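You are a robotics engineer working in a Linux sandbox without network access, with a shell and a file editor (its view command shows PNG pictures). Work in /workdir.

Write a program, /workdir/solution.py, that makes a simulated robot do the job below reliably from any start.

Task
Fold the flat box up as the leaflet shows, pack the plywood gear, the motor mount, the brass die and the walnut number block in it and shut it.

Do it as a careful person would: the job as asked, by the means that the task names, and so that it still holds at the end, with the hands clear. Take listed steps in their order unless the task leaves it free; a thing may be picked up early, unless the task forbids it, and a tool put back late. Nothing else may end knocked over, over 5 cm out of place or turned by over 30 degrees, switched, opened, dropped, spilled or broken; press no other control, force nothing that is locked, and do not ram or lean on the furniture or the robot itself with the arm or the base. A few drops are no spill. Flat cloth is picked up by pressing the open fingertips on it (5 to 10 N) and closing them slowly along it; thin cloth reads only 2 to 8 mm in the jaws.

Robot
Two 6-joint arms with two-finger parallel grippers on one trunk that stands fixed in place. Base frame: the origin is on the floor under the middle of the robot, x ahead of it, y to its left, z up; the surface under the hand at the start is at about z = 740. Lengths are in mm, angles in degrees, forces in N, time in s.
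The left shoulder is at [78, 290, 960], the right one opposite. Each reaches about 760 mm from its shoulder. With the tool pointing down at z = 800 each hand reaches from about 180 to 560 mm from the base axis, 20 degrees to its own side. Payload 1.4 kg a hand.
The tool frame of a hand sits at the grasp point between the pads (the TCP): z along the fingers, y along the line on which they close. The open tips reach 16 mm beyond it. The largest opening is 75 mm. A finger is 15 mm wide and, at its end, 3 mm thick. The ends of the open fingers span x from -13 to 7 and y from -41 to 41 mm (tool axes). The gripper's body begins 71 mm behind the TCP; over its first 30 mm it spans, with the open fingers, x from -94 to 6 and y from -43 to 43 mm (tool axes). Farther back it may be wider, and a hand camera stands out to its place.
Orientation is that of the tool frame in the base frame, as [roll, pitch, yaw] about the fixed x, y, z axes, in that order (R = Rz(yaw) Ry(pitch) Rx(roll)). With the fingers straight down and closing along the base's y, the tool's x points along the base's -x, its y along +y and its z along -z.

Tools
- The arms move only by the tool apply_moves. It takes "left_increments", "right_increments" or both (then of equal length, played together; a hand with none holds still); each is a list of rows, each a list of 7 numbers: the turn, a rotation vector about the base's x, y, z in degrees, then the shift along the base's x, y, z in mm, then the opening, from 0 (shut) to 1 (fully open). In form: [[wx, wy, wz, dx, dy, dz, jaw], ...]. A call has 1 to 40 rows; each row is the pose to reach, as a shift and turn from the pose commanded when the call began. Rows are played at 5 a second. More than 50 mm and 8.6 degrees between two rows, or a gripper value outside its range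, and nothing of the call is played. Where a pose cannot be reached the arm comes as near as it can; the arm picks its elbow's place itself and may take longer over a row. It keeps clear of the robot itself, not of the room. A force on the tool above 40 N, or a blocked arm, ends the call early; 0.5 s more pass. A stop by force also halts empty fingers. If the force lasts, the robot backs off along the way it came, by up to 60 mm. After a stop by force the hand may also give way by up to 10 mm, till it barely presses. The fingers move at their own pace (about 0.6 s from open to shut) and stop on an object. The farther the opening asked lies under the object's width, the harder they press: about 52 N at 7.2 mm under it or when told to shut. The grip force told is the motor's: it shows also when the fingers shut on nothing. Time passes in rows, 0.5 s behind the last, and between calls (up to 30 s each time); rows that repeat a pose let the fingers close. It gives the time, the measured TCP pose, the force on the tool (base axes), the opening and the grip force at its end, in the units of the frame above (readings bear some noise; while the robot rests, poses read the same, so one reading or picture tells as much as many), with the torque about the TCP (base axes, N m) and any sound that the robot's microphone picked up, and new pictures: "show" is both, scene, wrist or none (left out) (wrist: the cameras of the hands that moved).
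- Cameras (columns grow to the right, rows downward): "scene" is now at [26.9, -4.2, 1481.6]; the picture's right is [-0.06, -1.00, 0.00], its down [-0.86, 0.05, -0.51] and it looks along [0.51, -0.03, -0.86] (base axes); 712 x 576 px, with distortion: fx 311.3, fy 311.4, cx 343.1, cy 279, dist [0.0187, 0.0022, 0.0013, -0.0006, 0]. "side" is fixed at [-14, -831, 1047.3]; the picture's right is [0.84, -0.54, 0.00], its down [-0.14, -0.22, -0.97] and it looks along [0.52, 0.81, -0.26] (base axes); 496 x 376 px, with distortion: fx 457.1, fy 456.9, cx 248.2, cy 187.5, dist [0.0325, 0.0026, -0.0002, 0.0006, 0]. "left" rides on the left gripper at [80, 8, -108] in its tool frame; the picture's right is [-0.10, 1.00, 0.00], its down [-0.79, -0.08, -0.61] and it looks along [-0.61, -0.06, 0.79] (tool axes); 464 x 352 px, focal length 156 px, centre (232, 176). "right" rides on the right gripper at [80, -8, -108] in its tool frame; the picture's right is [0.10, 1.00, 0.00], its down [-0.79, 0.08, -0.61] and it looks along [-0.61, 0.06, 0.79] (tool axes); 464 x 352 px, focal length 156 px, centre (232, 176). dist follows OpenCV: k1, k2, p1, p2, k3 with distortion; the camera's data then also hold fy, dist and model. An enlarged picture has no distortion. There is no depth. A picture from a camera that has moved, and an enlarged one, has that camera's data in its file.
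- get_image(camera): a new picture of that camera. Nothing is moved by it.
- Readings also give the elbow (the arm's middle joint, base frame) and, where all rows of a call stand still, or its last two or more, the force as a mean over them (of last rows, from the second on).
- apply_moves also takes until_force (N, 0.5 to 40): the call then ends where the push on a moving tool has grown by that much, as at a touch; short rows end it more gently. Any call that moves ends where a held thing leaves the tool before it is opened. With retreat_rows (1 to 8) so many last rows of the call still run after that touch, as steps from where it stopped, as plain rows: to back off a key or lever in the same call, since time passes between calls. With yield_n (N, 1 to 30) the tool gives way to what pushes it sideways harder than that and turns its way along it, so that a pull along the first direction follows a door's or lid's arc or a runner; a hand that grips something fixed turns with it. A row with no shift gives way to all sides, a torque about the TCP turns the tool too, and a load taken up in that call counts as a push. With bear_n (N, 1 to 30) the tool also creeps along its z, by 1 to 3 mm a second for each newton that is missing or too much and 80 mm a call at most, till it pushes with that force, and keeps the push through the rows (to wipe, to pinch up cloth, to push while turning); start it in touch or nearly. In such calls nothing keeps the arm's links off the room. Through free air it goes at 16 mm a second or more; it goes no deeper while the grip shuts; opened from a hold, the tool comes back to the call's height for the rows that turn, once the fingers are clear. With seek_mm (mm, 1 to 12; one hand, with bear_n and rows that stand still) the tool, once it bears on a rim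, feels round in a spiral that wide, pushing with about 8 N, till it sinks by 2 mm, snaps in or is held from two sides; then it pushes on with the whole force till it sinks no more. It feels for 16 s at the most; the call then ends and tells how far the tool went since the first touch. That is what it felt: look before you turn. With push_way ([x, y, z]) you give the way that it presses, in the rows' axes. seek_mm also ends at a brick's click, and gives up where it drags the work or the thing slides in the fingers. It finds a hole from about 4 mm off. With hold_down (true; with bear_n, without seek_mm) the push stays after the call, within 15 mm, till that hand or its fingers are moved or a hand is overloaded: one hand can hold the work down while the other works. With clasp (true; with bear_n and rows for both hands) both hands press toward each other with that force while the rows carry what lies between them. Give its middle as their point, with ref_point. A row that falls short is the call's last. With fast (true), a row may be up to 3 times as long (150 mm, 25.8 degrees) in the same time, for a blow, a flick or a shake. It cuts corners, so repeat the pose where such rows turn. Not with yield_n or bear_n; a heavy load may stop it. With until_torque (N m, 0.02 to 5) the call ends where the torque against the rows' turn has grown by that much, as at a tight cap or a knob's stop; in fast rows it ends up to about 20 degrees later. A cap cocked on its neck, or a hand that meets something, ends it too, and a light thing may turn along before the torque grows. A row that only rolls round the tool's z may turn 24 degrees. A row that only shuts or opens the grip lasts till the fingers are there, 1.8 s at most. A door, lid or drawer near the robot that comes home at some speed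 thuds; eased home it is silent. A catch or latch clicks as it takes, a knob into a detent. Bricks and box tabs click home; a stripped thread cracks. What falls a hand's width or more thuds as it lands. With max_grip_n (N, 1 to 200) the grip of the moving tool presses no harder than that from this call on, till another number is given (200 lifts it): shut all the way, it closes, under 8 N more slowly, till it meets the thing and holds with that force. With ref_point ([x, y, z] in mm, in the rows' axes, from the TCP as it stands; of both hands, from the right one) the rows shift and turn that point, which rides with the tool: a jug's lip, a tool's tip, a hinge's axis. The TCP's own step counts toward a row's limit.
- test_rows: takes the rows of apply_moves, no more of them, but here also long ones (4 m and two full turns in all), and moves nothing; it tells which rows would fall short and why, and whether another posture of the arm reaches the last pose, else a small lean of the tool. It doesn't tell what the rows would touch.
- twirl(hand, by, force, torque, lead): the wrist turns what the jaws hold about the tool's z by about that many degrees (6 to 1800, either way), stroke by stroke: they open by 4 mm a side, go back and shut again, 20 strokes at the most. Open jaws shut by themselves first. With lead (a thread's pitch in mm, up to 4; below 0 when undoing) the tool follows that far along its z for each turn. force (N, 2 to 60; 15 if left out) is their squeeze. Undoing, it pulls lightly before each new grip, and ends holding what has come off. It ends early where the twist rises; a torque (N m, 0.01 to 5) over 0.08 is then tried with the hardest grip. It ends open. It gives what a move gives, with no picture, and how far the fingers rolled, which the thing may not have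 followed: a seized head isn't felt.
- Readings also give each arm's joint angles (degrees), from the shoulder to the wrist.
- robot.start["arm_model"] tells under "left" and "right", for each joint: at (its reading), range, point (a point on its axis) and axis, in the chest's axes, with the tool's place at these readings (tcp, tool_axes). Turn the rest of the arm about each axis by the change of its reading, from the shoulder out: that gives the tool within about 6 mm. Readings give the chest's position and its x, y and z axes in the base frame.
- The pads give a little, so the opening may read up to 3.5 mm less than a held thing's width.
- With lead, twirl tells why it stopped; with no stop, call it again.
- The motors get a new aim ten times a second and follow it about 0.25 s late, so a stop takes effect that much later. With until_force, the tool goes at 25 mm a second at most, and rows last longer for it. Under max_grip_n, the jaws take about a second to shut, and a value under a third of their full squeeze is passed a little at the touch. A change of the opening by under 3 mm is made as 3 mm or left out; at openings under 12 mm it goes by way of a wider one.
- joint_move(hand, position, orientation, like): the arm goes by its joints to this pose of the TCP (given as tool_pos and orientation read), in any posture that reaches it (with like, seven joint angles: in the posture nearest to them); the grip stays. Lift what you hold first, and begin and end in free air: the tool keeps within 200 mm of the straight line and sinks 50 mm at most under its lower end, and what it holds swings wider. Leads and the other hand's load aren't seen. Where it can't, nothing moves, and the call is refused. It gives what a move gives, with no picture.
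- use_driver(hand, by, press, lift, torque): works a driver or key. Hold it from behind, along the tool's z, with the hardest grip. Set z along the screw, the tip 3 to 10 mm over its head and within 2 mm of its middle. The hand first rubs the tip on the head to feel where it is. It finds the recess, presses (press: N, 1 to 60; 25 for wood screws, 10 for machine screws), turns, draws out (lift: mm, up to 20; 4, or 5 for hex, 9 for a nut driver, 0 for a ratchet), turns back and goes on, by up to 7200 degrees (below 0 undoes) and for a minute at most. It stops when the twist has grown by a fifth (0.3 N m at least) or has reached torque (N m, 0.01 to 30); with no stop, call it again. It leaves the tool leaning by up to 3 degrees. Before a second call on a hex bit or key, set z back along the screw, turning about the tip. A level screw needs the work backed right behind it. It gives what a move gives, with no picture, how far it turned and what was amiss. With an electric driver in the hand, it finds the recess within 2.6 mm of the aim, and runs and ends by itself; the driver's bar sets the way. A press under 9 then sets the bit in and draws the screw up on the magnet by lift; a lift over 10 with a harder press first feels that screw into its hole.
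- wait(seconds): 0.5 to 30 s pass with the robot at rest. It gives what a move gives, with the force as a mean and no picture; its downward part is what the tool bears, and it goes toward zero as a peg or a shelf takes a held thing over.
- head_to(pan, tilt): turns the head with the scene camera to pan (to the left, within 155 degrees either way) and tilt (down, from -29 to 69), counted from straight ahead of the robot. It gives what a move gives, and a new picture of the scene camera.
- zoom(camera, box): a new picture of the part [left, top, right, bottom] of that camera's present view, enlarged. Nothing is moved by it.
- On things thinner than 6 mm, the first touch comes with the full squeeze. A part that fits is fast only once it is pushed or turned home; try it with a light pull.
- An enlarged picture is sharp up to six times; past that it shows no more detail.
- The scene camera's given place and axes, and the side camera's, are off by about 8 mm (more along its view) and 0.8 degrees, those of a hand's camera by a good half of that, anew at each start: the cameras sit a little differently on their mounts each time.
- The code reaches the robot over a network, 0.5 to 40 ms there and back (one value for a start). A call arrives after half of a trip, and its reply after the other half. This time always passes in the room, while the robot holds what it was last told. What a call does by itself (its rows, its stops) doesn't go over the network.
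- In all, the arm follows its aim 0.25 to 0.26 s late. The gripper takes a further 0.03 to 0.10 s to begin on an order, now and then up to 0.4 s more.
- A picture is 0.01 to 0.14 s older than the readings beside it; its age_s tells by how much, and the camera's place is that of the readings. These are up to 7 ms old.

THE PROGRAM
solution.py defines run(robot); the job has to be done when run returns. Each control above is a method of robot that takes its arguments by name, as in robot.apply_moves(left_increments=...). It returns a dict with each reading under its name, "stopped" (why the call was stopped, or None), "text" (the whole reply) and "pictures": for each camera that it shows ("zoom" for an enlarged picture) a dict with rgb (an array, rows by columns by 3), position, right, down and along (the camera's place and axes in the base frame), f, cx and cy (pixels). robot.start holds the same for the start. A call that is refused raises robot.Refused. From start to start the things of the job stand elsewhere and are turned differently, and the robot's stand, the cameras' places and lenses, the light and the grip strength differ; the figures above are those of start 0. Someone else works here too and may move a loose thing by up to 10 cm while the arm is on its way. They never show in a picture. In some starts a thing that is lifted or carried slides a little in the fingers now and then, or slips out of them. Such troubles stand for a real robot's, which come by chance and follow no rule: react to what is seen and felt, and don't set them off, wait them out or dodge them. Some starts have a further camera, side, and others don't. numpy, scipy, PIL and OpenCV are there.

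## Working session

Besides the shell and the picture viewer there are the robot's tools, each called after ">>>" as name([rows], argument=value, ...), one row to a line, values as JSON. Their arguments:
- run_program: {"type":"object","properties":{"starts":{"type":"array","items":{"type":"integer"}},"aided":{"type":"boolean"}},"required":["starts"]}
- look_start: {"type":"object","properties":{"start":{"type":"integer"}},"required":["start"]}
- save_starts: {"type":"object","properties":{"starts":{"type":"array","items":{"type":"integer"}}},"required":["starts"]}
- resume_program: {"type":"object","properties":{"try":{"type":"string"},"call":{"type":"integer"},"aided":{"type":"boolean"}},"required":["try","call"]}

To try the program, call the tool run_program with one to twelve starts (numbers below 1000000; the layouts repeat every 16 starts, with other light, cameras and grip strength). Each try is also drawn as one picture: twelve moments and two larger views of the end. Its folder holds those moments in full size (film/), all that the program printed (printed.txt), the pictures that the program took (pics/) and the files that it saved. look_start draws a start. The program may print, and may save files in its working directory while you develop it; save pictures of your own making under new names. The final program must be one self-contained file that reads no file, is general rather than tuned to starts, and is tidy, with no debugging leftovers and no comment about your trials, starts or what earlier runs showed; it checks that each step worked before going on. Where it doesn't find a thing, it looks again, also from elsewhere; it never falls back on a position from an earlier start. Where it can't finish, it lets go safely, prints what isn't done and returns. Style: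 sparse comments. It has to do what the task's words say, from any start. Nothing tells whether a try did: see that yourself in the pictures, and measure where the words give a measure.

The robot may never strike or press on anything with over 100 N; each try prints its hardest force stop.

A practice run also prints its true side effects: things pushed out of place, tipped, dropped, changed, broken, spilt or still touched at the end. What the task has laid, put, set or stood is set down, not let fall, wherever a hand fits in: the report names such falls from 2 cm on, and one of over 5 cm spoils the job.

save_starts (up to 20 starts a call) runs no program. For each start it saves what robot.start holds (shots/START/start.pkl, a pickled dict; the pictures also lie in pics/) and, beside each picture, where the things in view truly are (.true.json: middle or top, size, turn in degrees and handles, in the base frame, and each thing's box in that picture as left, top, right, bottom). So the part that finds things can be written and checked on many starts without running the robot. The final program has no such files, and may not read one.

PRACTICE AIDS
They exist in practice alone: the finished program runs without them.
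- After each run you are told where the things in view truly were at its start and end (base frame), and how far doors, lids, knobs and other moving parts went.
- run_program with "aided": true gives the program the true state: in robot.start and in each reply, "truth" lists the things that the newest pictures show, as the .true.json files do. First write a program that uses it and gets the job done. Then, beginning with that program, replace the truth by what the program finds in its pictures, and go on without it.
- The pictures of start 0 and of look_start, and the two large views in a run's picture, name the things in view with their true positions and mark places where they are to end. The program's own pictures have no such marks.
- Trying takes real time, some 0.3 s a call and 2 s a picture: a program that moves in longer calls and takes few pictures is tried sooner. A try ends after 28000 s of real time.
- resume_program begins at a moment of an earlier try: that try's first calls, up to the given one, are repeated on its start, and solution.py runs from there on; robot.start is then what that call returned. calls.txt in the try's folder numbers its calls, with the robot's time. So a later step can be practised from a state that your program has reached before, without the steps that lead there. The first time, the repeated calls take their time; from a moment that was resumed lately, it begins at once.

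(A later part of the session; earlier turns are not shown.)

```bash
cd /workdir/dev; cat strokes.py fold.py
```

```text
FLAP_LENGTH = {'side+': 50.5, 'side-': 50.5, 'wing+': 42.6, 'wing-': 42.6, 'flap': 42.3, 'top': 56.5}
FLAP_SPAN = {'side+': (-55, 55), 'side-': (-55, 55), 'wing+': (-250, -198), 'wing-': (198, 250), 'flap': (-50, 50),
             'top': (-44, 44), 'front': (-16, 16), 'back': (-36, 36)}


def crease_frame(angles, name):
    """In the box's frame: x along the crease, y outward over the flat panel, z up from its parent."""
    return panel_poses(np.eye(4), angles)[PANELS[name][0]] @ CREASE_FRAMES[name]


def sprung(angle):
    """Where a crease comes to rest after being bent that far."""
    return max(0.55 * (angle - 9), 0)


def rim(name, angle):
    return (rx(angle) @ vec(0, FLAP_LENGTH[name], -CARD / 2))[1:] - (0, CARD / 2)


def fork_stroke(angles, name, rows, changes, touched):
    """The jaws work across a crease. Rows: the inner fingertip's place and height, the hand's inward roll,
    the opening and the downward push."""
    inner, z, roll, opening, press = np.array(rows, float).T[:5]
    along, flip, pitch = np.array([(along, flip, pitch) for along in np.linspace(*FLAP_SPAN[name], 5) for flip in (0, 180)
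                                   for pitch in (-24, -12, 0, 12, 24)], float).T[..., None]
    R = turns(0, roll) @ turns(1, pitch) @ turns(2, flip) @ DOWN
    zero = np.zeros(R.shape[:2])
    pin = np.stack([along + zero, inner + zero, CARD / 2 + z + 2.5 * np.maximum(np.sin(np.radians(roll)), 0) + zero], -1)
    middle = np.stack([zero, opening / 2 + zero, 5.5 * np.abs(np.sin(np.radians(pitch))) + zero], -1)
    T = crease_frame(angles, name) @ tip_poses(R, pin + (turns(0, roll) @ middle[..., None])[..., 0])
    cost = np.abs(pitch[:, 0]) / 3 + np.abs(along[:, 0] - np.mean(FLAP_SPAN[name])) / 40
    return Stroke(T, opening, shapes_of(angles, changes), press, touched, cost)


def flap_stroke(angles, name, rows):
    """A fork stroke whose rows end with the flap's angle."""
    return fork_stroke(angles, name, rows, [{name: row[-1]} for row in rows], (name, PANELS[name][0], 'inner'))


def landing(pin, wide, roll, press, angle, high):
    return ([(pin, z, roll, wide, 0, angle) for z in (max(high + 20, 42), 7, 3, 0)]
            + [(pin, 0, roll, wide, press * k, angle) for k in (0.5, 1)])


def prise_stroke(angles, name, most=46):
    """One finger pins the card at the crease, the other grips the flap's edge, and the hand rolls it up."""
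    start = angles[name]
    edge = rim(name, start)
    if name == 'top':
        angles = {**angles, 'front_ear+': 110, 'front_ear-': 110}  # they give way to the finger's back
    rows = landing(-8, edge[0] + 12, -3.2, 18, start, edge[1])
    wide = edge[0] + 3
    for roll in np.r_[-3.4, -3.4, -1.5, -1.5, np.linspace(2, most, int(most / 6.5) + 1), [most] * 4]:
        rows.append((-4, 0, roll, wide, 18, start + 1.06 * (roll + 3.4)))
    rest = sprung(rows[-1][-1])
    loose = min(FLAP_LENGTH[name] + 22, 75)
    rows += [(-4, 0, most, loose - 6, 14, rest), (-4, 0, most - 6, loose, 6, rest), (-7, 8, most - 12, loose, 0, rest),
             (-8, 26, most / 2, loose, 0, rest), (-8, rim(name, rest)[1] + 26, most / 3, loose, 0, rest)]
    return flap_stroke(angles, name, rows)


def bend_stroke(angles, name, most=34):
    """The jaws close on a raised flap and bend it inward as far as it goes."""
    start = angles[name]
    edge = rim(name, start)
    rows = landing(-20, edge[0] + 27, -3, 16, start, edge[1])
    for angle in np.linspace(start, 90 + most, 11):
        roll = np.interp(angle, (start + 15, 90 + most), (-3, most))
        rows.append((-18, 0, roll, (rx(-roll) @ vec(0, *(rim(name, angle) + (18, 0))))[1] - 2, 16, angle))
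    rows += [(-11, 0, most, 9, 8, angle), (-3.5, 0, most, 0, 5, angle), (-3.5, 0, most, 0, 5, angle)]
    rows += [(-3.5, 0, most * 0.75, 22, 8, 105), (-5, 0, most * 0.4, 30, 6, 85), (-12, 8, 6, 34, 0, 85), (-15, 68, 6, 34, 0, 85)]
    return flap_stroke(angles, name, rows)


def overbend_stroke(angles, name, most):
    """Where the hand can't roll far: one finger pins the card well inside, and the other's tip presses a steep flap over."""
    start = angles[name]
    edge = rim(name, start)
    pin = max(edge[0] - 68, -48)
    rows = landing(pin, 75, -2, 20, start, edge[1])
    for angle in np.linspace(start, 150, 11):
        roll = np.interp(angle, (start, 110), (-2, most))
        to_edge = (rx(-roll) @ vec(0, *(rim(name, angle) - (pin, 0))))[1]
        to_face = (CARD - pin * np.sin(np.radians(angle))) / np.sin(np.radians(angle - roll))
        rows.append((pin, 0, roll, max(to_edge, to_face) - np.interp(angle, (110, 150), (2, 5)), 20, angle))
    rows += [rows[-1], (pin, 0, most * 0.75, 55, 10, 100), (pin, 0, most * 0.3, 72, 6, 85), (pin, 8, 4, 72, 0, 85), (pin, 68, 4, 72, 0, 85)]
    return flap_stroke(angles, name, rows)


def carry_stroke(angles, name, roll):
    """The jaws take a standing wall; the four middle rows ride with the box."""
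    start, held = angles[name], 90 + roll
    y, z = 24 * np.cos(np.radians(held)), 24 * np.sin(np.radians(held))
    top = rim(name, start)[0]
    wide = abs(top - y) + 36
    apart = (min(y, top) - 18, wide)
    rows = [(apart[0], 74, roll, wide, 0, start), (apart[0], z - wide / 2 * np.sin(np.radians(roll)), roll, wide, 0, start)]
    rows += [(y, z, roll, 0, 0, held)] * 5
    return flap_stroke(angles, name, rows + rows[1::-1])


def slide_stroke(angles, press=12):
    """The open fingertips press on the base and draw the box along; the four middle rows ride with it."""
    rng, count = np.random.default_rng(2), 600
    pitch, spots = rng.uniform(-35, 35, count), rng.uniform(-50, 50, (count, 2))
    R = turns(2, rng.uniform(0, 360, count)) @ turns(1, pitch) @ DOWN
    T = tip_poses(R, np.c_[spots, CARD / 2 + 5.5 * np.abs(np.sin(np.radians(pitch)))])
    T = np.stack([hover(T, 80), lifted(T, 6 * UP)] + [T] * 5 + [lifted(T, 6 * UP), hover(T, 80)], 1)
    return Stroke(T, 70, shapes_of(angles, [{}]), [0, 0] + [press] * 5 + [0, 0], ('base',), np.abs(pitch) / 8 + np.hypot(*spots.T) / 40)


def on_inner_wall(front, fold, distance):
    """A point of the rolled wall, this far from its top crease, which takes the first 90 degrees of the fold."""
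    return sum(length * rx(angle)[1:, 1] for length, angle in ((51, front), (7, front + min(fold, 90)), (distance - 7, front + fold)))


def roll_rows(f, g):
    """A fingertip gets under the raised edge, lifts the front wall, folds the rest over the ears, and the jaws pinch the two walls.
    Rows: that fingertip's place and height, the hand's roll, the opening, the front wall's angle and the fold."""
    def behind(front, fold, distance, roll, opening, off=0):
        tip = on_inner_wall(front, fold, distance) - (np.interp(front + fold, (110, 170), (4, 1.4)) + off) * rx(front + fold)[1:, 2]
        return tip[0], tip[1] - CARD / 2, roll, opening, front, fold

    over = [(90, 68, 37, -14, 48), (90, 86, 38, -10, 50), (90, 102, 39, -6, 50), (90, 118, 39, -2, 46), (90, 134, 39, 1, 39),
            (90, 150, 40, 3, 30), (90, 165, 41, 3, 20), (90, 180, 42, 2, 9)]
    if g > 55:
        rows = [behind(f, g, 37, -14, 60, off) for off in (40, 18, 6)]
        return rows + [behind(f + (90 - f) * k, g, 37, -12, 60 - 8 * k) for k in (0.3, 0.6, 0.85)] + [
            behind(*row) for row in over if row[1] > min(g, 140)]
    y, z = on_inner_wall(f, g, 56)
    rows = [(y + 30, 75, -50, 0, f, g), (y + 12, 22, -50, 0, f, g), (y + 5, 3, -50, 0, f, g),
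            (max(y - z + 7, on_inner_wall(f, g, 33)[0]), 3, -50, 0, f, g)]
    rising = [(f + (90 - f) * k, g + more, 35, roll, opening) for k, more, roll, opening in (
        (0.14, 8, -50, 0), (0.3, 13, -45, 0), (0.48, 14, -38, 8), (0.66, 14, -30, 20), (0.84, 14, -24, 32), (1, 18, -18, 42))]
    return rows + [behind(*row) for row in rising + over]


def roll_strokes(angles):
    """One hand rolls the wall while the other pins the base; that one then presses on the wall's top."""
    rows = roll_rows(angles['front'], angles['top'] + angles['inner'])
    changes = [{'front': f, 'top': min(g, 90), 'inner': max(g - 90, 0)} for *_, f, g in rows]
    work = fork_stroke(angles, 'front', [(*row[:4], 0) for row in rows], changes, ROLL + FRONT_EARS)
    R = leanings(35, 2500, 3)[0]
    R = R[np.abs(R[:, 1, 1]) > 0.75]
    spots = np.c_[np.full(len(R), 75.5), np.resize((-64, -56, -46, 46, 56, 64), len(R)), 56 - lowest_tip(R)]
    T = tip_poses(R, spots)
    press = Stroke(np.stack([lifted(T, 25 * UP), T], 1), 0, shapes_of(angles, changes[-1:]), [0, 25], ROLL + FRONT_EARS, 25 * (1 + R[:, 2, 2]))
    return work, hold_stroke(work, (-50, -40), (-25, 40), press=20), press


def lowest_tip(R):
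    return (SHUT_FINGERS[:8] @ np.swapaxes(R, -1, -2))[..., 2].min(1)


def against(panel, name, spot, R, sign):
    """Poses of the shut fingers as they touch a panel with their tips over a spot, pushing along its normal
    times sign; and where on the panel they touch."""
    local = np.swapaxes(panel[..., :3, :3], -1, -2) @ R
    points = SHUT_FINGERS @ np.swapaxes(local, -1, -2)
    low, high = PANEL_BOUNDS[name]
    flat = points[..., :2] + spot[..., None, :]
    depth = np.where(((flat > low[:2] - 1) & (flat < high[:2] + 1)).all(-1), sign * points[..., 2], -9)
    share = np.exp(depth - depth.max(-1, keepdims=True))
    tip = np.concatenate([np.broadcast_to(spot, depth.shape[:-1] + (2,)), -sign * (depth.max(-1, keepdims=True) + CARD / 2)], -1)
    return panel @ tip_poses(local, tip), (flat * share[..., None]).sum(-2) / share.sum(-1)[..., None]


def sweep_stroke(angles, name, spots, changes, back, badness, follow=(0,), tilt=50, away=None):
    """The shut fingers push a panel from behind through these changes of the angles, and leave it as it springs back."""
    shapes = shapes_of(angles, [changes[0]] * 2 + changes + [back] * 3)
    panel, rng = shapes[name], np.random.default_rng(1)
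    R = leanings(tilt, 1000)[0]
    spot, share = np.array(spots, float)[rng.integers(len(spots), size=len(R))], rng.choice(follow, len(R))
    turned = np.cumsum([vec(0, 0, 0)] + [rotvec(b[:3, :3] @ a[:3, :3].T) for a, b in zip(panel, panel[1:])], 0)
    turned -= turned[2:-3].mean(0)
    along = Rotation.from_rotvec(np.radians(share[:, None, None] * turned).reshape(-1, 3)).as_matrix()
    T, touch = against(panel, name, spot[:, None], along.reshape(len(R), -1, 3, 3) @ R[:, None], 1)
    for i, off in ((0, 8), (1, 8), (-2, 6), (-1, 6)):
        T[:, i] = lifted(T[:, i], -off * panel[i, :3, 2])
    T[:, [0, -1]] = lifted(T[:, [0, -1]], away) if away else hover(T[:, [0, -1]], 90)
    cost = badness(touch[:, 2:-3]) + 6 * (1 + R[:, 2, 2])
    return Stroke(T[cost < 20], 0, shapes, 0, (name,), cost[cost < 20])


def hold_stroke(work, low, high, name='base', press=18):
    """The shut fingers pin a panel that lies on the table, clear of the box all through the work."""
    panel = work.shapes[name][0]
    R = leanings(45, 900, 2)[0]
    T = against(panel, name, np.random.default_rng(3).uniform(low, high, (len(R), 2)), R, -1)[0]
    picks = np.linspace(0, len(work.opening) - 1, 4).astype(int)
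    T = np.stack([hover(T, 90), lifted(T, 6 * UP)] + [T] * len(picks), 1)
    shapes = {key: states[np.r_[0, 0, picks]] for key, states in work.shapes.items()}
    return Stroke(T, 0, shapes, [0, 0, 0] + [press] * (len(picks) - 1), (name,), 10 * (1 + R[:, 2, 2]))


def ear_strokes(angles, name, most=155):
    """An ear is pushed low and far from its crease, or its side wall gives way first."""
    e, s = (1 if 'front' in name else -1), (1 if name[-1] == '+' else -1)
    spots = [(e * u, s * v) for u in (120, 126) for v in (98, 106, 114)]
    steps = np.linspace(angles[name], most, int((most - angles[name]) / 14) + 2)
    wall = PANELS[name][0]
    upright = np.interp(steps, (0, 70), (angles[wall], min(angles[wall] + 7, 91)))

    def badness(touch):
        lever, height = np.abs(touch[..., 0]) - 78.5, np.abs(touch[..., 1]) - 86.5
        lean = ((0.45 * steps + 5) * np.cos(np.radians(steps)) * height / lever).max(1)
        return np.maximum(lean - 8, 0) ** 2 / 8 + np.maximum(38 - lever.min(1), 0) / 2

    work = sweep_stroke(angles, name, spots, [{name: a, wall: b} for a, b in zip(steps, upright)], {name: sprung(most) + 3}, badness, (0, 0.25, 0.5), 40)
    return work, hold_stroke(work, (-65, -65), (65, 65))


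def lift_strokes(angles, last_roll):
    """The jaws take the lid's flap and draw the back wall up by it, far enough for a finger to get underneath."""
    start, most, rows, changes = angles['back'] + angles['lid'], last_roll + 28, [], []
    rest = sprung(most) + 6
    for slope, opening, away in [(start, 34, 60), (start, 34, 0), (start, 0, 0), (start, 0, 0)] + [
            (a, 0, 0) for a in (*np.linspace(start, most, 5)[1:], most, rest)] + [(rest, 34, 0), (rest, 34, 45)]:
        roll = np.interp(slope, (start, most), (start + angles['flap'] - 90, last_roll))
        changes.append({'back': 0.9 * slope, 'lid': 0.1 * slope, 'flap': 90 + roll - slope})
        tip = 51.2 * rx(0.9 * slope)[1:, 1] + 153 * rx(slope)[1:, 1] + rx(roll)[1:, 1:] @ (-opening / 2, 14 + away)
        rows.append((*tip, roll, opening, 0))
    work = fork_stroke(angles, 'back', rows, changes, ('lid', 'flap'))
    return work, hold_stroke(work, (-55, -45), (-10, 45))


def back_strokes(angles):
    changes = [{'back': back, 'lid': lid} for back, lid in np.linspace((angles['back'], angles['lid']), (91, max(angles['lid'], 14)), 7)]
    work = sweep_stroke(angles, 'lid', [(-266, v) for v in (-25, 0, 25)], changes, {'back': 48, 'lid': angles['lid']},
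                        lambda touch: np.zeros(len(touch)), (0, 0.25, 0.5), 55, (-40, 0, 0))
    return work, hold_stroke(work, (-30, -45), (25, 45))


def lid_strokes(angles):
    """One hand sweeps the lid over. The other holds the box by its front wall and then tucks the flap in."""
    back, lid, flap = angles['back'], angles['lid'], angles['flap']
    rows = [(back + (91 - back) * k, lid + max(10 - lid, 0) * k, flap, np.interp(k, (0.6, 1), (135, 110)))
            for k in (0, 0, 0, 0.25, 0.5, 0.75, 1)]
    rows += [(91, max(a, lid), flap, 90) for a in (24, 38, 52)] + [(91, 64, flap, 90)] * 3
    rows += [(91, a, tuck, 90) for a, tuck in ((64, 110), (69, 110), (74, 110), (79, 104), (79, 95), (84, 90), (90, 90), (90, 90))]
    shapes = shapes_of(angles, [dict(zip(('back', 'lid', 'flap'), row)) for row in rows])
    R, rng = leanings(55, 1200)[0], np.random.default_rng(1)
    across = rng.uniform(-30, 30, (len(R), 1))
    spots = lambda u: np.stack(np.broadcast_arrays(u, across), -1)
    T, touch = against(shapes['lid'], 'lid', spots(-132.7 - np.array(rows)[:, 3]), R[:, None], 1)
    T[:, :2] = lifted(T[:, :2], -12 * shapes['lid'][0, :3, 2])
    T[:, 0], T[:, -1] = lifted(T[:, 0], (-35, 0, 10)), lifted(T[:, -1], 50 * UP)
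    cost = np.abs(touch[:, 7:, 0] + 222.7).max(1) / 2 + 6 * (1 + R[:, 2, 2]) + np.abs(across[:, 0]) / 15
    sweep = Stroke(T[cost < 12], 0, shapes, 0, ('lid', 'flap'), cost[cost < 12])
    T = tip_poses(R, np.c_[np.full(len(R), 78.5), across, 53 - lowest_tip(R)])[:, None].repeat(len(rows), 1)
    depth = np.array([28, 28, 28, 27, 16])
    T[:, 12:17], touch = against(shapes['flap'][12:17], 'flap', spots(-285.7 - depth), R[:, None], 1)
    T[:, 12] = lifted(T[:, 12], (12, 0, 0))
    for i, base, shift in ((0, 2, (10, 0, 45)), (1, 2, (0, 0, 6)), (11, 2, (22, 0, 14)), (17, 2, (12, 0, 16)), (np.s_[18:], [2], (45, 0, 45))):
        T[:, i] = lifted(T[:, base], shift)
    cost = np.abs(touch[..., 0] + 285.7 + depth).max(1) / 2 + 6 * (1 + R[:, 2, 2]) + np.abs(across[:, 0]) / 15
    press = np.where(np.abs(np.arange(len(rows)) - 6.5) < 4, 10, 0)
    return sweep, Stroke(T[cost < 12], 0, shapes, press, ('front', 'top', 'inner', 'flap'), cost[cost < 12])


def is_latched(angles):
    return angles['front'] > 82 and angles['top'] + angles['inner'] > 165


def is_shut(angles):
    return angles['back'] > 85 and angles['back'] + angles['lid'] > 176


def next_steps(angles, tries):
    """What may be done next, in the leaflet's order. A fold that has been tried often may stand a little less upright."""
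    def short(kind, names, least, free=1):
        return [(kind, name) for name in names if angles[name] < least - 2.5 * max(tries[kind, name] - free, 0)]

    def raising(names, least):
        return short('prise', names, 30, 3) + [step for step in short('bend', names, least) if not short('prise', step[1:], 30, 3)]

    if not is_latched(angles):
        lip = angles['front'] * 1.9 + angles['top'] + angles['inner'] * 0.9
        folded = max(angles[name] for name in FRONT_EARS) > 30
        return (raising(SIDES, 70) or [('prise', 'top')] * bool(lip < (14 if folded else 17.5) - max(tries['prise', 'top'] - 2, 0))
                or short('straighten', SIDES, 74) or short('sweep', BACK_EARS + FRONT_EARS, 78)
                or short('straighten', SIDES, 81) or [('roll', 'front')])
    if angles['back'] < 27:
        flat = angles['back'] + angles['lid'] < 11
        return (flat and (raising(['flap'], 60) or raising(WINGS, 80)) or short('sweep', BACK_EARS, 79)
                or [('lift' if flat else 'sweep', 'back')])
    return []


def outcome(step, angles):
    """The angles to expect after a step, and how far off they may be."""
    kind, name = step
    if step == ('prise', 'top'):
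        return {'front': (angles['front'], 2.5), 'top': (angles['top'] + 6, 7), 'inner': (angles['inner'] + 2, 7)}
    if kind == 'prise':
        return {name: (angles[name] + 12, 10)}
    if name in SIDES + WINGS + ('flap',):
        return {name: (83, 8)}
    if 'ear' in name:
        return {name: (87, 10), PANELS[name][0]: (angles[PANELS[name][0]], 5)}
    return {('roll', 'front'): {'front': (89, 15), 'top': (78, 28), 'inner': (101, 28)},
            ('lift', 'back'): {'back': (18, 7), 'lid': (1, 4.5), 'flap': (angles['flap'], 8)},
            ('sweep', 'back'): {'back': (38, 10), 'lid': (angles['lid'], 5)},
            ('shut', 'lid'): {'back': (90, 16), 'lid': (91, 22)}}[step]


def strokes_for(step, angles):
    """The strokes that do a step, for one hand or both; the later ones are second best."""
    kind, name = step
    if kind == 'prise':
        return ([prise_stroke(angles, name, most)] for most in (46, 40, 34))
    if kind == 'bend':
        lesser = overbend_stroke if angles[name] > 54 else bend_stroke
        return ([make(angles, name, most)] for make, most in ((bend_stroke, 52), (bend_stroke, 49), (lesser, 32), (lesser, 24)))
    if kind == 'straighten':
        return [[carry_stroke(angles, name, 1)]]
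    if kind == 'lift':
        return (lift_strokes(angles, roll) for roll in (35, 27, 20))
    if 'ear' in name:
        return [ear_strokes(angles, name)]
    return [{'roll': roll_strokes, 'sweep': back_strokes, 'shut': lid_strokes}[kind](angles)]


def coming_steps(angles, tries):
    """The steps that are left, each with its strokes, if all goes well."""
    steps, angles = [], dict(angles)
    while not is_shut(angles):
        step = (next_steps(angles, tries) or [('shut', 'lid')])[0]
        steps.append((step, list(strokes_for(step, angles))))
        angles.update({name: angle for name, (angle, _) in outcome(step, angles).items()})
        if step[0] == 'prise':
            angles[step[1]] = 20 if step[1] == 'top' else 35
    return steps


class Folder(Watcher):
    def __init__(self, robot):
        super().__init__(robot)
        self.tries = Counter()

    def with_presses(self, ways, press, box):
        """Those ways of rolling whose pinch can slide along the wall far enough to let the other hand press on it."""
        presses, kept = self.room.ways(press, box, sorted({OTHER[way.side] for way in ways}), 120), []
        for way in ways:
            others, best = [p for p in presses if p.side != way.side], 0
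            for v in (-49, 49) if others else ():
                aside = lifted(way.T[-1], (-0.5, v - apply(way.T[-1], TIP)[1], 3))
                q = many_ik(way.side, box @ aside)
                balls = arm_balls(way.side, q, 13)
                if joint_room(q) > 4 and min(self.room.slack(balls), box_slack(seen_from(box, balls), press.shapes, ROLL + FRONT_EARS)) > 0:
                    gaps = arms_gap(np.array([p.balls[-1] for p in others]), balls)
                    merits = (gaps > 14) * (30 + np.minimum(gaps, 26) / 2 + np.array([p.score for p in others]) / 2)
                    if merits.max() > best:
                        best, way.aside, way.press = merits.max(), aside, others[merits.argmax()]
            if best:
                way.score += best - 45
                kept.append(way)
        return sorted(kept, key=lambda way: -way.score)

    def plan(self, choices, box):
        """The best ways for any of these strokes with the box at this pose, and their score; or None."""
        best = None
        for rank, strokes in enumerate(choices):
            ways = self.room.ways(strokes[0], box)
            if len(strokes) > 2:
                ways = self.with_presses(ways, strokes[2], box)
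            found = ways and (self.room.pair(ways, strokes[1], box) if strokes[1:] else (ways[0].score, ways[0]))
            if found and (not best or found[0] - 4 * rank > best[0]):
                best = found[0] - 4 * rank, *found[1:]
            if best and best[0] > 8 - 4 * rank:
                break
        return best

    def arrive(self, way, alone=True):
        """Brings a hand to a way's first pose and gives the way's poses as the box is seen from there."""
        if alone:
            self.make_room(way)
        planned = self.belief.panels()
        self.go(way, alone=alone)
        self.look(way.side)
        shift = rim_points(self.belief.panels(), PANELS)[0] - rim_points(planned, PANELS)[0]
        if np.linalg.norm(shift, axis=-1).max() > 16:
            raise Mishap('the box is not as it was')
        return self.belief.box() @ way.T

    def pin(self, way, holder):
        self.follow(holder.side, self.arrive(holder)[:4], 0, holder.pushes[:4])
        return self.arrive(way, False)

    def unpin(self, holder):
        T = self.arms[holder.side].aimed()
        self.follow(holder.side, [T, hover(T, FLOOR_Z + 90)], 0)

    def prise(self, way):
        side, T, opening, pushes = way.side, self.arrive(way), way.opening, way.pushes
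        self.follow(side, T[:6], opening[:6], pushes[:6], max_grip_n=200)
        self.play({side: T[6:-5]}, {side: (opening[6] - 14) / 75}, {side: pushes[6:-5]}, max_grip_n=16)
        self.follow(side, T[-5:], opening[-5:], pushes[-5:], max_grip_n=200)

    def bend(self, way):
        T = self.arrive(way)
        self.follow(way.side, T[:-4], way.opening[:-4], way.pushes[:-4], max_grip_n=200)
        self.robot.wait(seconds=8)
        self.follow(way.side, T[-4:], way.opening[-4:], way.pushes[-4:])

    def straighten(self, way):
        """A wall that has been pushed outward stays leaning; a pinch sets it upright again."""
        self.follow(way.side, self.arrive(way), way.opening, max_grip_n=200)

    def sweep(self, way, holder, seconds=5, mm=14):
        T = self.pin(way, holder)
        self.follow(way.side, T[:-3], way.opening[:-3], mm=mm, max_grip_n=200)
        self.robot.wait(seconds=seconds)
        self.follow(way.side, T[-3:], way.opening[-3:], mm=mm)
        self.unpin(holder)

    def lift(self, way, holder):
        self.sweep(way, holder, 2, 20)

    def roll(self, way, holder):
        side, arm, T = way.side, self.arms[way.side], self.pin(way, holder)
        self.follow(side, T[:3], way.opening[:3], max_grip_n=200)
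        self.clicks = 0
        for i in range(3, len(T)):
            if self.force(side, T[i], way.opening[i], 18, 6, 3, i < len(T) - 5) > 25:
                raise Mishap('the front wall does not roll over')
        arm.load[:] = 0
        aside = self.belief.box() @ way.aside
        self.follow(side, [T[-1], T[-1], aside, aside], 13)
        self.follow(side, [aside] * 3, 9.5)
        self.unpin(holder)
        self.disturb({name: (angle, 3) for name, angle in rolled(90, 178).items()})
        if self.clicks < 2:
            self.press_home(way.press)
        self.follow(side, [aside, aside, hover(aside, FLOOR_Z + 90)], 25)

    def press_home(self, way):
        arm = self.arms[way.side]
        self.go(way, alone=False)
        self.look(way.side)
        T = self.belief.box() @ way.T
        self.follow(way.side, T[[1, 1]], 0)
        arm.most_lean = 10
        for push in (10, 17, 21, 24, 27, 30):
            if self.clicks < 2:
                self.follow(way.side, T[[1, 1, 1]], 0, -push * UP)
        arm.most_lean = Arm.most_lean
        self.follow(way.side, [T[1], lifted(T[1], 45 * UP)], 0)

    def shut(self, way, holder):
        side, T = way.side, self.pin(way, holder)
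        H = self.belief.box() @ holder.T
        self.follow(side, T[:10], 0)
        self.force(side, T[10], 0, 8, 2.5)
        self.follow(holder.side, H[10:14], 0, mm=8)
        self.force(holder.side, H[13], 0, 8, 2.5)
        for i in (14, 15, 16):
            self.play({side: [blend(T[i - 1], T[i], 0.5), T[i]], holder.side: [blend(H[i - 1], H[i], 0.5), H[i]]})
            self.arms[side].insist(T[i], 10)
        self.arms[holder.side].load[:] = 0
        self.follow(holder.side, H[17:19], 0)
        self.force(side, T[18], 0, 14, 3)
        self.follow(side, [T[19]] * 3, 0, -8 * UP)
        self.robot.wait(seconds=8)
        self.arms[side].load[:] = 0
        self.follow(side, T[19:], 0)

    def carry(self, way, goal):
        side, T = way.side, self.arrive(way)
        self.follow(side, T[[0, 1, 2, 2, 2]], way.opening[[0, 1, 2, 2, 2]], way.pushes[[0, 1, 1, 2, 2]], max_grip_n=200)
        path = np.array([T[2]] + [B @ way.T[2] for B in line(self.belief.box(), goal, 12, 3) + [goal]])
        ahead = np.diff(path[:, :3, 3], axis=0)
        friction = -0.3 * way.pushes[2, 2] * ahead / np.maximum(np.linalg.norm(ahead, axis=1), 2)[:, None]
        self.play({side: path[1:]}, pushes={side: way.pushes[2] + friction})
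        reached = self.arms[side].tool() @ inv(way.T[2])
        self.belief.put_box((*reached[:2, 3], np.degrees(np.arctan2(reached[1, 0], reached[0, 0]))), 6, 3)
        self.follow(side, self.belief.box() @ way.T[[7, 7, 8]], way.opening[7])

    def attempt(self, action, changes, way, *more):
        """Does something to the box and looks what has come of it."""
        try:
            action(way, *more)
        except Mishap:
            self.withdraw()
            changes = {name: ((angle + self.belief[name]) / 2, spread + abs(angle - self.belief[name]) / 3)
                       for name, (angle, spread) in changes.items()}
        self.disturb(changes)
        self.measure(way.side)

    def take(self, steps):
        """Does one of these steps, if the hands can get at it where the box lies."""
        self.check_things()
        for step in sorted(steps, key=lambda step: step[0] != 'bend'):
            if self.tries[step] >= 8:
                raise Trouble('the %s does not come right' % step[1].replace('_', ' ').strip('+-'))
            self.room.doubt = max(self.tries[step] - 2 * (step[0] == 'prise'), 0)
            found = self.plan(strokes_for(step, self.belief.angles()), self.belief.box())
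            self.room.doubt = 0
            if found:
                self.tries[step] += 1
                self.attempt(getattr(self, step[0]), outcome(step, self.belief.angles()), *found[1:])
                return True
        return False
```

```bash
cd /workdir/dev; cat pack.py main.py dev.py
```

```text
# Room for the parts in the box's frame, clear of the ears, the wings and the flap.
CELLS = [(u, v, CARD / 2) for u in (-38, 22) for v in (-36, 36)]
OPEN_BOX = {**dict.fromkeys(CREASES, 88), 'back': 38, 'lid': 0}
PACKING_LOW, PACKING_HIGH = vec(-75, -77, -99), vec(60, 77, 99)


def grasp_poses(places, yaws, pitch):
    """Tool poses [place, yaw] for gripping a part whose underside lies at these places."""
    tip = np.asarray(places, float)[:, None] + (10 + 3 * abs(np.sin(np.radians(pitch)))) * UP
    return tip_poses(turns(2, yaws) @ ry(pitch) @ DOWN, tip) @ pose(p=(0, 0, 7))


def drag_stroke(angles, source, shifts):
    """The shut fingers press on a point and draw it along the table."""
    R = leanings(72, 1500, 4)[0]
    shift = shifts[np.arange(len(R)) % len(shifts)]
    T = tip_poses(R, source - lowest_tip(R)[:, None] * UP - 0.25 * shift)
    end = lifted(T, shift)
    T = np.stack([lifted(T, 50 * UP), lifted(T, 5 * UP), T, T, end, end, lifted(end, 50 * UP)], 1)
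    return Stroke(T, 0, shapes_of(angles, [{}]), [0, 0, 0, 6, 6, 0, 0], (), 5 * (1 + R[:, 2, 2]))


def part_rim(name):
    half = PARTS[name] / 2
    if name in ROUND:
        return turns(2, np.arange(0, 360, 30))[:, :, 0] * half[0]
    return half * np.array([(x, y, 0) for x in (-1, 0, 1) for y in (-1, 0, 1)])


def arm_reach(points):
    return np.min([np.linalg.norm((points - arm_root(side))[..., :2], axis=-1) for side in SIGN], 0)


class Packer(Folder):
    def is_packed(self, name):
        return name in self.room.blocks and block_gap(
            apply(inv(self.belief.box()) @ self.part_pose(name), part_rim(name)), PACKING_LOW, PACKING_HIGH).max() < 0

    def picks(self, name, box, angles):
        """Ways of gripping a part, for each tilt of the hand and each of the part's widths."""
        shapes = shapes_of(angles, [{}])
        for pitch in (0, 12, -12, 24, -24, 35, -35, 45, -45):
            for width, yaws in ([(PARTS[name][0], np.arange(0, 360, 15))] if name in ROUND else zip(PARTS[name][1::-1], ((0, 180), (90, 270)))):
                T = inv(box) @ self.part_pose(name) @ grasp_poses([(0, 0, 0)], yaws, pitch)[0]
                stroke = Stroke(np.stack([hover(T, 75), T], 1), min(width + 22, 75), shapes, 0, ('base',), abs(pitch) / 7 + width / 15)
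                yield pitch, width, self.room.ways(stroke, box, touched=(name,))

    def transfer_ways(self, name, places, cost, goal=None):
        """The best ways of taking a part and of putting it at any of these places, square to the box.
        With a goal, the hand must get at it again when the box stands open there."""
        box, best = self.belief.box(), (-np.inf, None)
        now = panel_poses(np.eye(4), self.belief.angles())
        later = now if goal is None else panel_poses(inv(box) @ goal, OPEN_BOX)
        shapes = {key: np.stack([now[key]] * 3 + [later[key]]) for key in PANELS}
        yaws = np.arange(0, 360, 22.5 if name in ROUND else 90)
        for pitch, width, picks in self.picks(name, box, self.belief.angles()):
            if not picks or picks[0].score + 14 < best[0]:
                continue
            rims = part_rim(name) @ np.swapaxes(box[:3, :3] @ turns(2, yaws + 90 * (width > PARTS[name][1])), 1, 2)
            gap = self.room.gap(places[:, None, None] + rims + 5 * UP, (name,)).min(-1)
            T = lifted(grasp_poses(apply(inv(box), places), yaws, pitch)[gap > 3], 0.5 * UP)
            costs = (cost[:, None] + np.maximum(12 - gap, 0) / 2)[gap > 3]
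            stroke = Stroke(np.stack([hover(T, 90), hover(T, 30), T, T], 1), width + 10, shapes, 0, ('base',), costs + abs(pitch) / 7)
            for put in self.room.ways(stroke, box, sorted({pick.side for pick in picks}), touched=(name,)):
                pick = next(pick for pick in picks if pick.side == put.side)
                if pick.score + put.score > best[0]:
                    best = pick.score + put.score, (pick, put)
        return best[1]

    def close_in(self, name, way):
        """Brings the hand over a part and gives how the part is seen to lie from there, compared with what was thought."""
        self.make_room(way)
        self.go(way)
        thought = self.part_pose(name)
        if not (self.spot(name, self.picture(way.side), thought[:3, 3], 30, 0.6)
                or self.spot(name, self.close_up(thought[:3, 3] + vec(120, 120, 0) * [[1], [-1]]), thought[:3, 3], 110)):
            del self.room.blocks[name]
            raise Mishap('the %s is not where it was' % name)
        seen = min((self.part_pose(name) @ pose(rz(a)) for a in (0, 180)), key=lambda T: strides(T, thought, 1, 1))
        seen = pose(thought[:3, :3], seen[:3, 3]) if name in ROUND else seen
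        if strides(seen, thought, 10, 10) > 1:
            raise Mishap('the %s has been moved' % name)
        return seen @ inv(thought)

    def transfer(self, name, pick, put, packing):
        side, arm, box = pick.side, self.arms[pick.side], self.belief.box()
        width, grasp = put.opening[0] - 10, inv(self.part_pose(name)) @ box @ pick.T[1]
        T = self.close_in(name, pick) @ box @ pick.T
        self.follow(side, T[[0, 1, 1]], pick.opening[0], max_grip_n=200)
        self.play({side: [T[1]] * 5}, {side: 0})
        del self.room.blocks[name]
        self.carried = side, T[1]
        holding = lambda: width - 8 < arm.width < width + 4
        if not holding():
            raise Mishap('the %s is not in the jaws' % name)
        self.follow(side, T[0])
        self.make_room(put)
        self.go(put, opening=0)
        if packing:
            self.look(side)
        T = (self.belief.box() if packing else box) @ put.T
        self.follow(side, T[[1, 2, 2]], mm=12)
        if not holding():
            raise Mishap('the %s has slipped' % name)
        self.carried = None
        self.set_part(name, lifted(T[2] @ inv(grasp), -0.5 * UP))
        self.play({side: [T[2]] * 4}, {side: put.opening[0] / 75})
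        self.follow(side, T[[1, 0]])
        self.spot(name, self.picture(side), self.part_pose(name)[:3, 3], 25)

    def drag_way(self, name):
        """A way of drawing a part that is too far off toward the robot."""
        box, T = self.belief.box(), self.part_pose(name)
        shifts = turns(2, np.arange(0, 360, 12))[:, :, 0] * (PARTS[name][1] / 2 + 3)
        rims = apply(T, part_rim(name)) + 9 * UP + 1.3 * shifts[:, None]
        free = np.minimum(self.room.gap(rims, (name,)), card_gap(rims, self.belief.panels())).min(1) > 5
        gain = (arm_reach(T[:3, 3]) - arm_reach(T[:3, 3] + shifts)) * free * (self.room.inset(rims).min(1) > 5)
        if gain.max() > 5:
            stroke = drag_stroke(self.belief.angles(), apply(inv(box) @ T, PARTS[name] * UP), shifts[gain > 0.85 * gain.max()] @ box[:3, :3])
            return next(iter(self.room.ways(stroke, box, touched=(name,))), None)

    def drag(self, name, way):
        T = self.belief.box() @ way.T
        T = self.close_in(name, way) @ T
        self.follow(way.side, T, 0, way.pushes, mm=8)
        place = self.part_pose(name)[:3, 3]
        del self.room.blocks[name]
        self.spot(name, self.picture(way.side), place, 40, 0.6)

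    def handle(self, action, name, way, *more):
        self.tries['handle', name] += 1
        if self.tries['handle', name] > 16:
            raise Trouble('the %s can not be brought to its place' % name)
        try:
            action(name, way, *more)
        except Mishap:
            self.withdraw()
            self.disturb()
            self.measure(way.side)
        self.seek()

    def seek(self):
        """Looks for the parts that are missing, with the arms in other places each time."""
        for turn in range(8):
            self.check_things()
            for name in PARTS:
                for near in (self.belief.box()[:3, 3], self.last_seen.get(name, vec(600, 0, TABLE_Z))):
                    if name not in self.room.blocks and turn:
                        self.spot(name, self.close_up(near + vec(170, 170, 0) * [[1], [-1]]), near, 220)
            missing = [name for name in PARTS if name not in self.room.blocks]
            if not missing:
                return
            side = self.glance(apply(inv(self.belief.box()), self.last_seen.get(missing[0], vec(550, 100, TABLE_Z))) * (turn % 4 > 1)) if turn % 2 else None
            if side:
                self.spot(missing[0], self.picture(side), self.arms[side].tool()[:3, 3], 250)
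            else:
                for side in SIGN:
                    self.park(side, parks=np.roll(PARKS[::-1], -turn, 0))
        raise Trouble('the %s is not to be seen' % missing[0])

    def bring_near(self, name, goal, plans=()):
        """Puts a part at a handy place on the table where there is room left, or else draws it nearer."""
        spots = plan_grid((450, 0), (280, 700), 14, TABLE_Z).reshape(-1, 3)
        distance = np.linalg.norm(spots - self.part_pose(name)[:3, 3], axis=1)
        keep = (self.room.inset(spots) > 42) & (arm_reach(spots) < 640) & (spots[:, 0] > 230) & (distance > 40)
        spots, distance = spots[keep], distance[keep]
        room = np.minimum(self.room_left(spots + 3 * UP, goal, plans) - 50, self.room.gap(spots + 5 * UP, (name,)) - 46)
        cost = distance / 100 + np.maximum(25 - room, 0) / 6 + np.maximum(arm_reach(spots) - 530, 0) / 10
        order = [i for i in np.argsort(cost) if room[i] > 0]
        order = order[:6] + order[6:200:10]
        if ways := order and self.transfer_ways(name, spots[order], cost[order], goal):
            self.handle(self.transfer, name, *ways, False)
        elif ways := arm_reach(self.part_pose(name)[:3, 3]) > 540 and self.drag_way(name):
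            self.handle(self.drag, name, ways)
        return bool(ways)

    def pack_one(self, name):
        shifts = np.array([(du, dv, 0) for du in (-5, 0, 5) for dv in (-6, 0, 6)])
        places = apply(self.belief.box(), (np.array(CELLS)[:, None] + shifts).reshape(-1, 3))
        if ways := self.transfer_ways(name, places, np.tile(np.linalg.norm(shifts, axis=1) / 3, len(CELLS))):
            self.handle(self.transfer, name, *ways, True)
        return bool(ways)

    def nearest_first(self, names):
        return sorted(names, key=lambda name: arm_reach(self.part_pose(name)[:3, 3]))

    def pack(self):
        self.seek()
        while left := self.nearest_first(name for name in PARTS if not self.is_packed(name)):
            if not any(map(self.pack_one, left)) and not any(self.bring_near(name, self.belief.box()) for name in left):
                raise Trouble('the %s can not be reached' % left[0])

    def carry_way(self, goal):
        box, angles = self.belief.box(), self.belief.angles()
        path = np.array([blend(box, goal, t) for t in (0, 0, 0, 0.25, 0.5, 0.75, 1, 1, 1)])
        rims = rim_points(panel_poses(path[2:7], angles), PANELS)[0][:, ::2]
        gaps = self.room.gap(rims).min(1)
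        if gaps[1:].min() < min(gaps[0] - 2, 10):
            return None
        strokes = [carry_stroke(angles, name, roll) for name in SIDES if angles[name] > 55 for roll in (-10, 5)]
        strokes += [slide_stroke(angles)] * bool(self.wanted)
        return max((way for stroke in strokes for way in self.room.ways(stroke, path)), key=lambda way: way.score, default=None)

    def places_for_box(self):
        """Poses in front of the robot at which the box's base is on the table and the blank clear of everything, the likely ones first."""
        x, y, heading = (a.ravel() for a in np.meshgrid(np.arange(320, 500, 20), np.arange(-240, 120, 20), np.arange(50, 111, 6)))
        boxes = poses_of(turns(2, heading), np.c_[x, y, 0 * x + FLOOR_Z])
        corners = outline('base') @ np.swapaxes(boxes[:, :3, :3], 1, 2) + boxes[:, None, :3, 3]
        gap = self.room.gap(rim_points(panel_poses(boxes, self.belief.angles()), PANELS)[0][:, ::4]).min(1)
        inset = self.room.inset(corners).min(1)
        cost = np.hypot(np.hypot((x - 400) / 35, (y + 70) / 70), (heading - 82) / 12) + np.maximum(70 - gap, 0) / 30 + np.maximum(25 - inset, 0) / 20
        return [boxes[i] for i in np.argsort(cost) if gap[i] > 15 and inset[i] > -5]

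    def best_places(self):
        """Poses for the box, with the ways of carrying it there and of as many coming steps as can be done there."""
        coming, found, hard = coming_steps(self.belief.angles(), self.tries), [], []
        here = self.belief.box()
        for count, box in enumerate([here] + self.places_for_box()[:240]):
            most = max([len(plans) for _, _, plans, _ in found], default=1)
            if any(i < most and not self.plan(coming[i][1], box) for i in hard):
                continue
            carry = box is here or self.carry_way(box)
            plans = list(takewhile(bool, (self.plan(choices, box) for _, choices in coming))) if carry else []
            if carry and len(plans) < len(coming):
                hard = [len(plans)] + [i for i in hard if i != len(plans)]
            if plans:
                scores = [min(plan[0] / (len(plan) - 1), 8) for plan in plans]
                found.append((10 * len(plans) + min(scores) + np.mean(scores) + 2 * (box is here), box, plans, carry))
            if sum(len(plans) == len(coming) for _, _, plans, _ in found) >= 5:
                break
        return sorted(found, key=lambda item: -item[0])

    def room_left(self, points, goal, ways):
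        """How far points just above the table are from the box on its way to a goal, and from the hands on theirs."""
        box, angles = self.belief.box(), self.belief.angles()
        gaps = [card_gap(points, panel_poses(blend(box, goal, t), angles)) for t in np.linspace(0, 1, 6)]
        for way in ways:
            step, ball = np.nonzero(way.balls[..., 2] - RADII < TABLE_Z + 30)
            gaps.append((np.linalg.norm(points[:, None, :2] - way.balls[step, ball, :2], axis=-1) - RADII[ball]).min(1, initial=999))
        return np.min(gaps, 0)

    def clear_for(self, goal, ways):
        """Sets aside the parts that would be in the way of the box or the hands, and fetches those that would be out of reach."""
        in_way = lambda name: self.room_left(apply(self.part_pose(name), part_rim(name)) + 3 * UP, goal, ways).min() < 12
        far = lambda name: arm_reach(self.part_pose(name)[:3, 3]) > 600 and not any(
            picks and picks[0].score > -8 for *_, picks in self.picks(name, goal, OPEN_BOX))
        while any(self.bring_near(name, goal, ways) for name in self.nearest_first(self.wanted) if in_way(name) or far(name)):
            pass
        return not any(map(in_way, self.wanted))

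    def relocate(self):
        """Sets aside the parts that are in the way and slides the box to where the hands can get at all of it."""
        self.tries['relocate'] += 1
        if self.tries['relocate'] > 10:
            raise Trouble('there is no place where the hands can get at the box')
        if self.wanted:
            self.seek()
        parts = {name: self.room.blocks.pop(name) for name in PARTS if name in self.room.blocks}
        places = self.best_places()
        self.room.blocks.update(parts)
        for _, goal, plans, carry in places[:6]:
            ways = [way for plan in plans for way in plan[1:]] + [carry] * (carry is not True)
            if not self.clear_for(goal, ways):
                continue
            if carry is True:
                return
            if way := self.carry_way(goal):
                return self.attempt(self.carry, {side: (self.belief[side], 5) for side in SIDES if self.belief[side] > 55}, way, goal)

    def fold_up(self):
        self.relocate()
        while steps := next_steps(self.belief.angles(), self.tries):
            if not self.take(steps):
                self.relocate()

    def close(self):
        self.wanted = ()
        for name in PARTS:
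            self.room.blocks.pop(name)
        while not is_shut(self.belief.angles()):
            if not self.take([('shut', 'lid')]):
                self.relocate()


def run(robot):
    worker = Packer(robot)
    stages = [(worker.survey, 'the box is not folded'), (worker.fold_up, 'the box is not folded'),
              (worker.pack, 'the parts are not all packed'), (worker.close, 'the box is not shut')]
    for stage, undone in stages:
        try:
            stage()
        except (Trouble, robot.Refused) as trouble:
            print('Not done: %s, because %s.' % (undone, trouble))
            break
    worker.leave()


_REC = open('rec.pkl', 'wb')


def record(*a):
    pickle.dump(a, _REC); _REC.flush()


class Logged(Packer):
    limit = 1e9

    def view(self, name, picture):
        view = super().view(name, picture)
        view.call = self.robot.calls
        record('view', view.call, name, getattr(view, 'q', None), getattr(view, 'lag', None), self.robot.angles(), self.robot.box(),
               {n: t for n, t in self.robot.fresh.items() if not n.startswith('flat box ')})
        return view

    def send(self, rows, options):
        self.robot.before = {side: arm.command for side, arm in self.arms.items()}
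        return super().send(rows, options)

    def fit(self, view, *a):
        record('fit', view.call, self.belief.x.copy(), np.float32(self.belief.P), dict(self.belief.guess))
        ok = super().fit(view, *a)
        if not ok:
            log('      fit refused', view.call, view.name)
        return ok

    def locate(self):
        ok = super().locate()
        log('      locate', ok, self.belief['box'], self.robot.box())
        return ok

    def status(self):
        b, true, told = self.belief, self.robot.angles(), self.__dict__.setdefault('told', {})
        out = []
        for n in CREASES:
            t = true.get(n, np.nan)
            if abs(b[n] - told.get(n, 0)) > 1.5 or abs(t - b[n]) > 3:
                out.append('%s %.0f/%.0f%s' % (brief(n), b[n], t, '!' * int(abs(t - b[n]) > 4) + '?' * int(b.spread(n) > 3.5)))
                told[n] = b[n]
        t = self.robot.box()
        return 'box %.0f,%.0f,%.0f' % tuple(b['box']) + (' e%.0f,%.0f,%.1f' % tuple((b['box'] - t + 180) % 360 - 180) if t is not None else '') + ' | ' + ' '.join(out)

    def measure(self, side):
        save(self)
        call, n = self.robot.calls, self.glances
        super().measure(side)
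        log('    m%d g%d' % (call, self.glances - n), self.status())

    def settle_for(self, names):
        if len(names): log('      settle for', names)
        super().settle_for(names)

    def plan(self, choices, box):
        found = super().plan(choices, box)
        self.score = found and found[0]
        return found

    def stamp(self, *a):
        log('[%d t%.0f w%.0f]' % (self.robot.calls, self.robot.t, time.time() - _T0), *a)
        if time.time() - _T0 > self.limit:
            raise SystemError('time')

    def take(self, steps):
        save(self)
        self.began, before = self.robot.calls, Counter(self.tries)
        self.steps = before
        ok = super().take(steps)
        if not ok: self.stamp('no way for', steps)
        return ok

    def attempt(self, action, changes, way, *more):
        what = list(self.tries - self.steps)[:1] if action.__name__ != 'carry' else ('carry', more[0][:2, 3], np.degrees(np.arctan2(more[0][1, 0], more[0][0, 0])).round())
        self.stamp('s%d' % self.began, *what, way.side, '%.0f' % way.score, '%.0f' % self.score if self.score else '')
        super().attempt(action, changes, way, *more)

    def handle(self, action, name, way, *more):
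        self.stamp(action.__name__, name, way.side, '%.0f' % way.score, *(['%.0f' % more[0].score, more[1]] if more else []))
        super().handle(action, name, way, *more)
        save(self)
        log('    s%d' % self.robot.calls)

    def withdraw(self):
        e = sys.exc_info()[1]
        if e: log('    MISHAP', str(e)[:150], [f.name for f in traceback.extract_tb(e.__traceback__)][1:])
        super().withdraw()

    def spot(self, name, view, near, span, *least):
        record('spot', view.call, name, view.T, near, span)
        ok = super().spot(name, view, near, span, *least)
        t = self.robot.truth.get(name)
        e = 'e%.0f,%.0f,%.0f tilt %s' % (*(self.part_pose(name)[:2, 3] - t['centre'][:2]), (rotvec(self.part_pose(name)[:3, :3])[2] - t['yaw'] + 90) % 180 - 90 if name not in ROUND else 0, t.get('tilt')) if t and ok else ''
        if not self.tries: return ok
        log('      spot', view.call, view.name, name.split()[-1], self.part_pose(name)[:2, 3].round() if ok else 'no', e)
        return ok

    def best_places(self):
        t = time.process_time()
        r = super().best_places()
        log('    places %.0fs' % (time.process_time() - t), [(round(a), len(p)) for a, b, p, c in r[:4]])
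        return r

    def relocate(self):
        save(self)
        self.began = self.robot.calls
        self.stamp('relocate')
        super().relocate()

    def survey(self):
        super().survey()
        self.stamp('surveyed', self.status(), ' '.join('%s %.0f,%.0f' % (n.split()[-1], *b[0][:2, 3]) for n, b in self.room.blocks.items() if not n.startswith('wall')))

    def pack(self):
        save(self)
        self.stamp('pack')
        super().pack()


def staged(worker, first=0, last=4):
    try:
        for stage in (worker.survey, worker.fold_up, worker.pack, worker.close)[first:last]:
            stage()
        worker.stamp('finished')
        print('finished')
    except (Trouble, worker.robot.Refused) as trouble:
        log('TROUBLE', trouble, [f.name for f in traceback.extract_tb(trouble.__traceback__)][1:])
        print('trouble', trouble)
    worker.leave()
    worker.picture('scene')
    log('end', worker.robot.t, {brief(n): round(a) for n, a in worker.robot.angles().items()})
```

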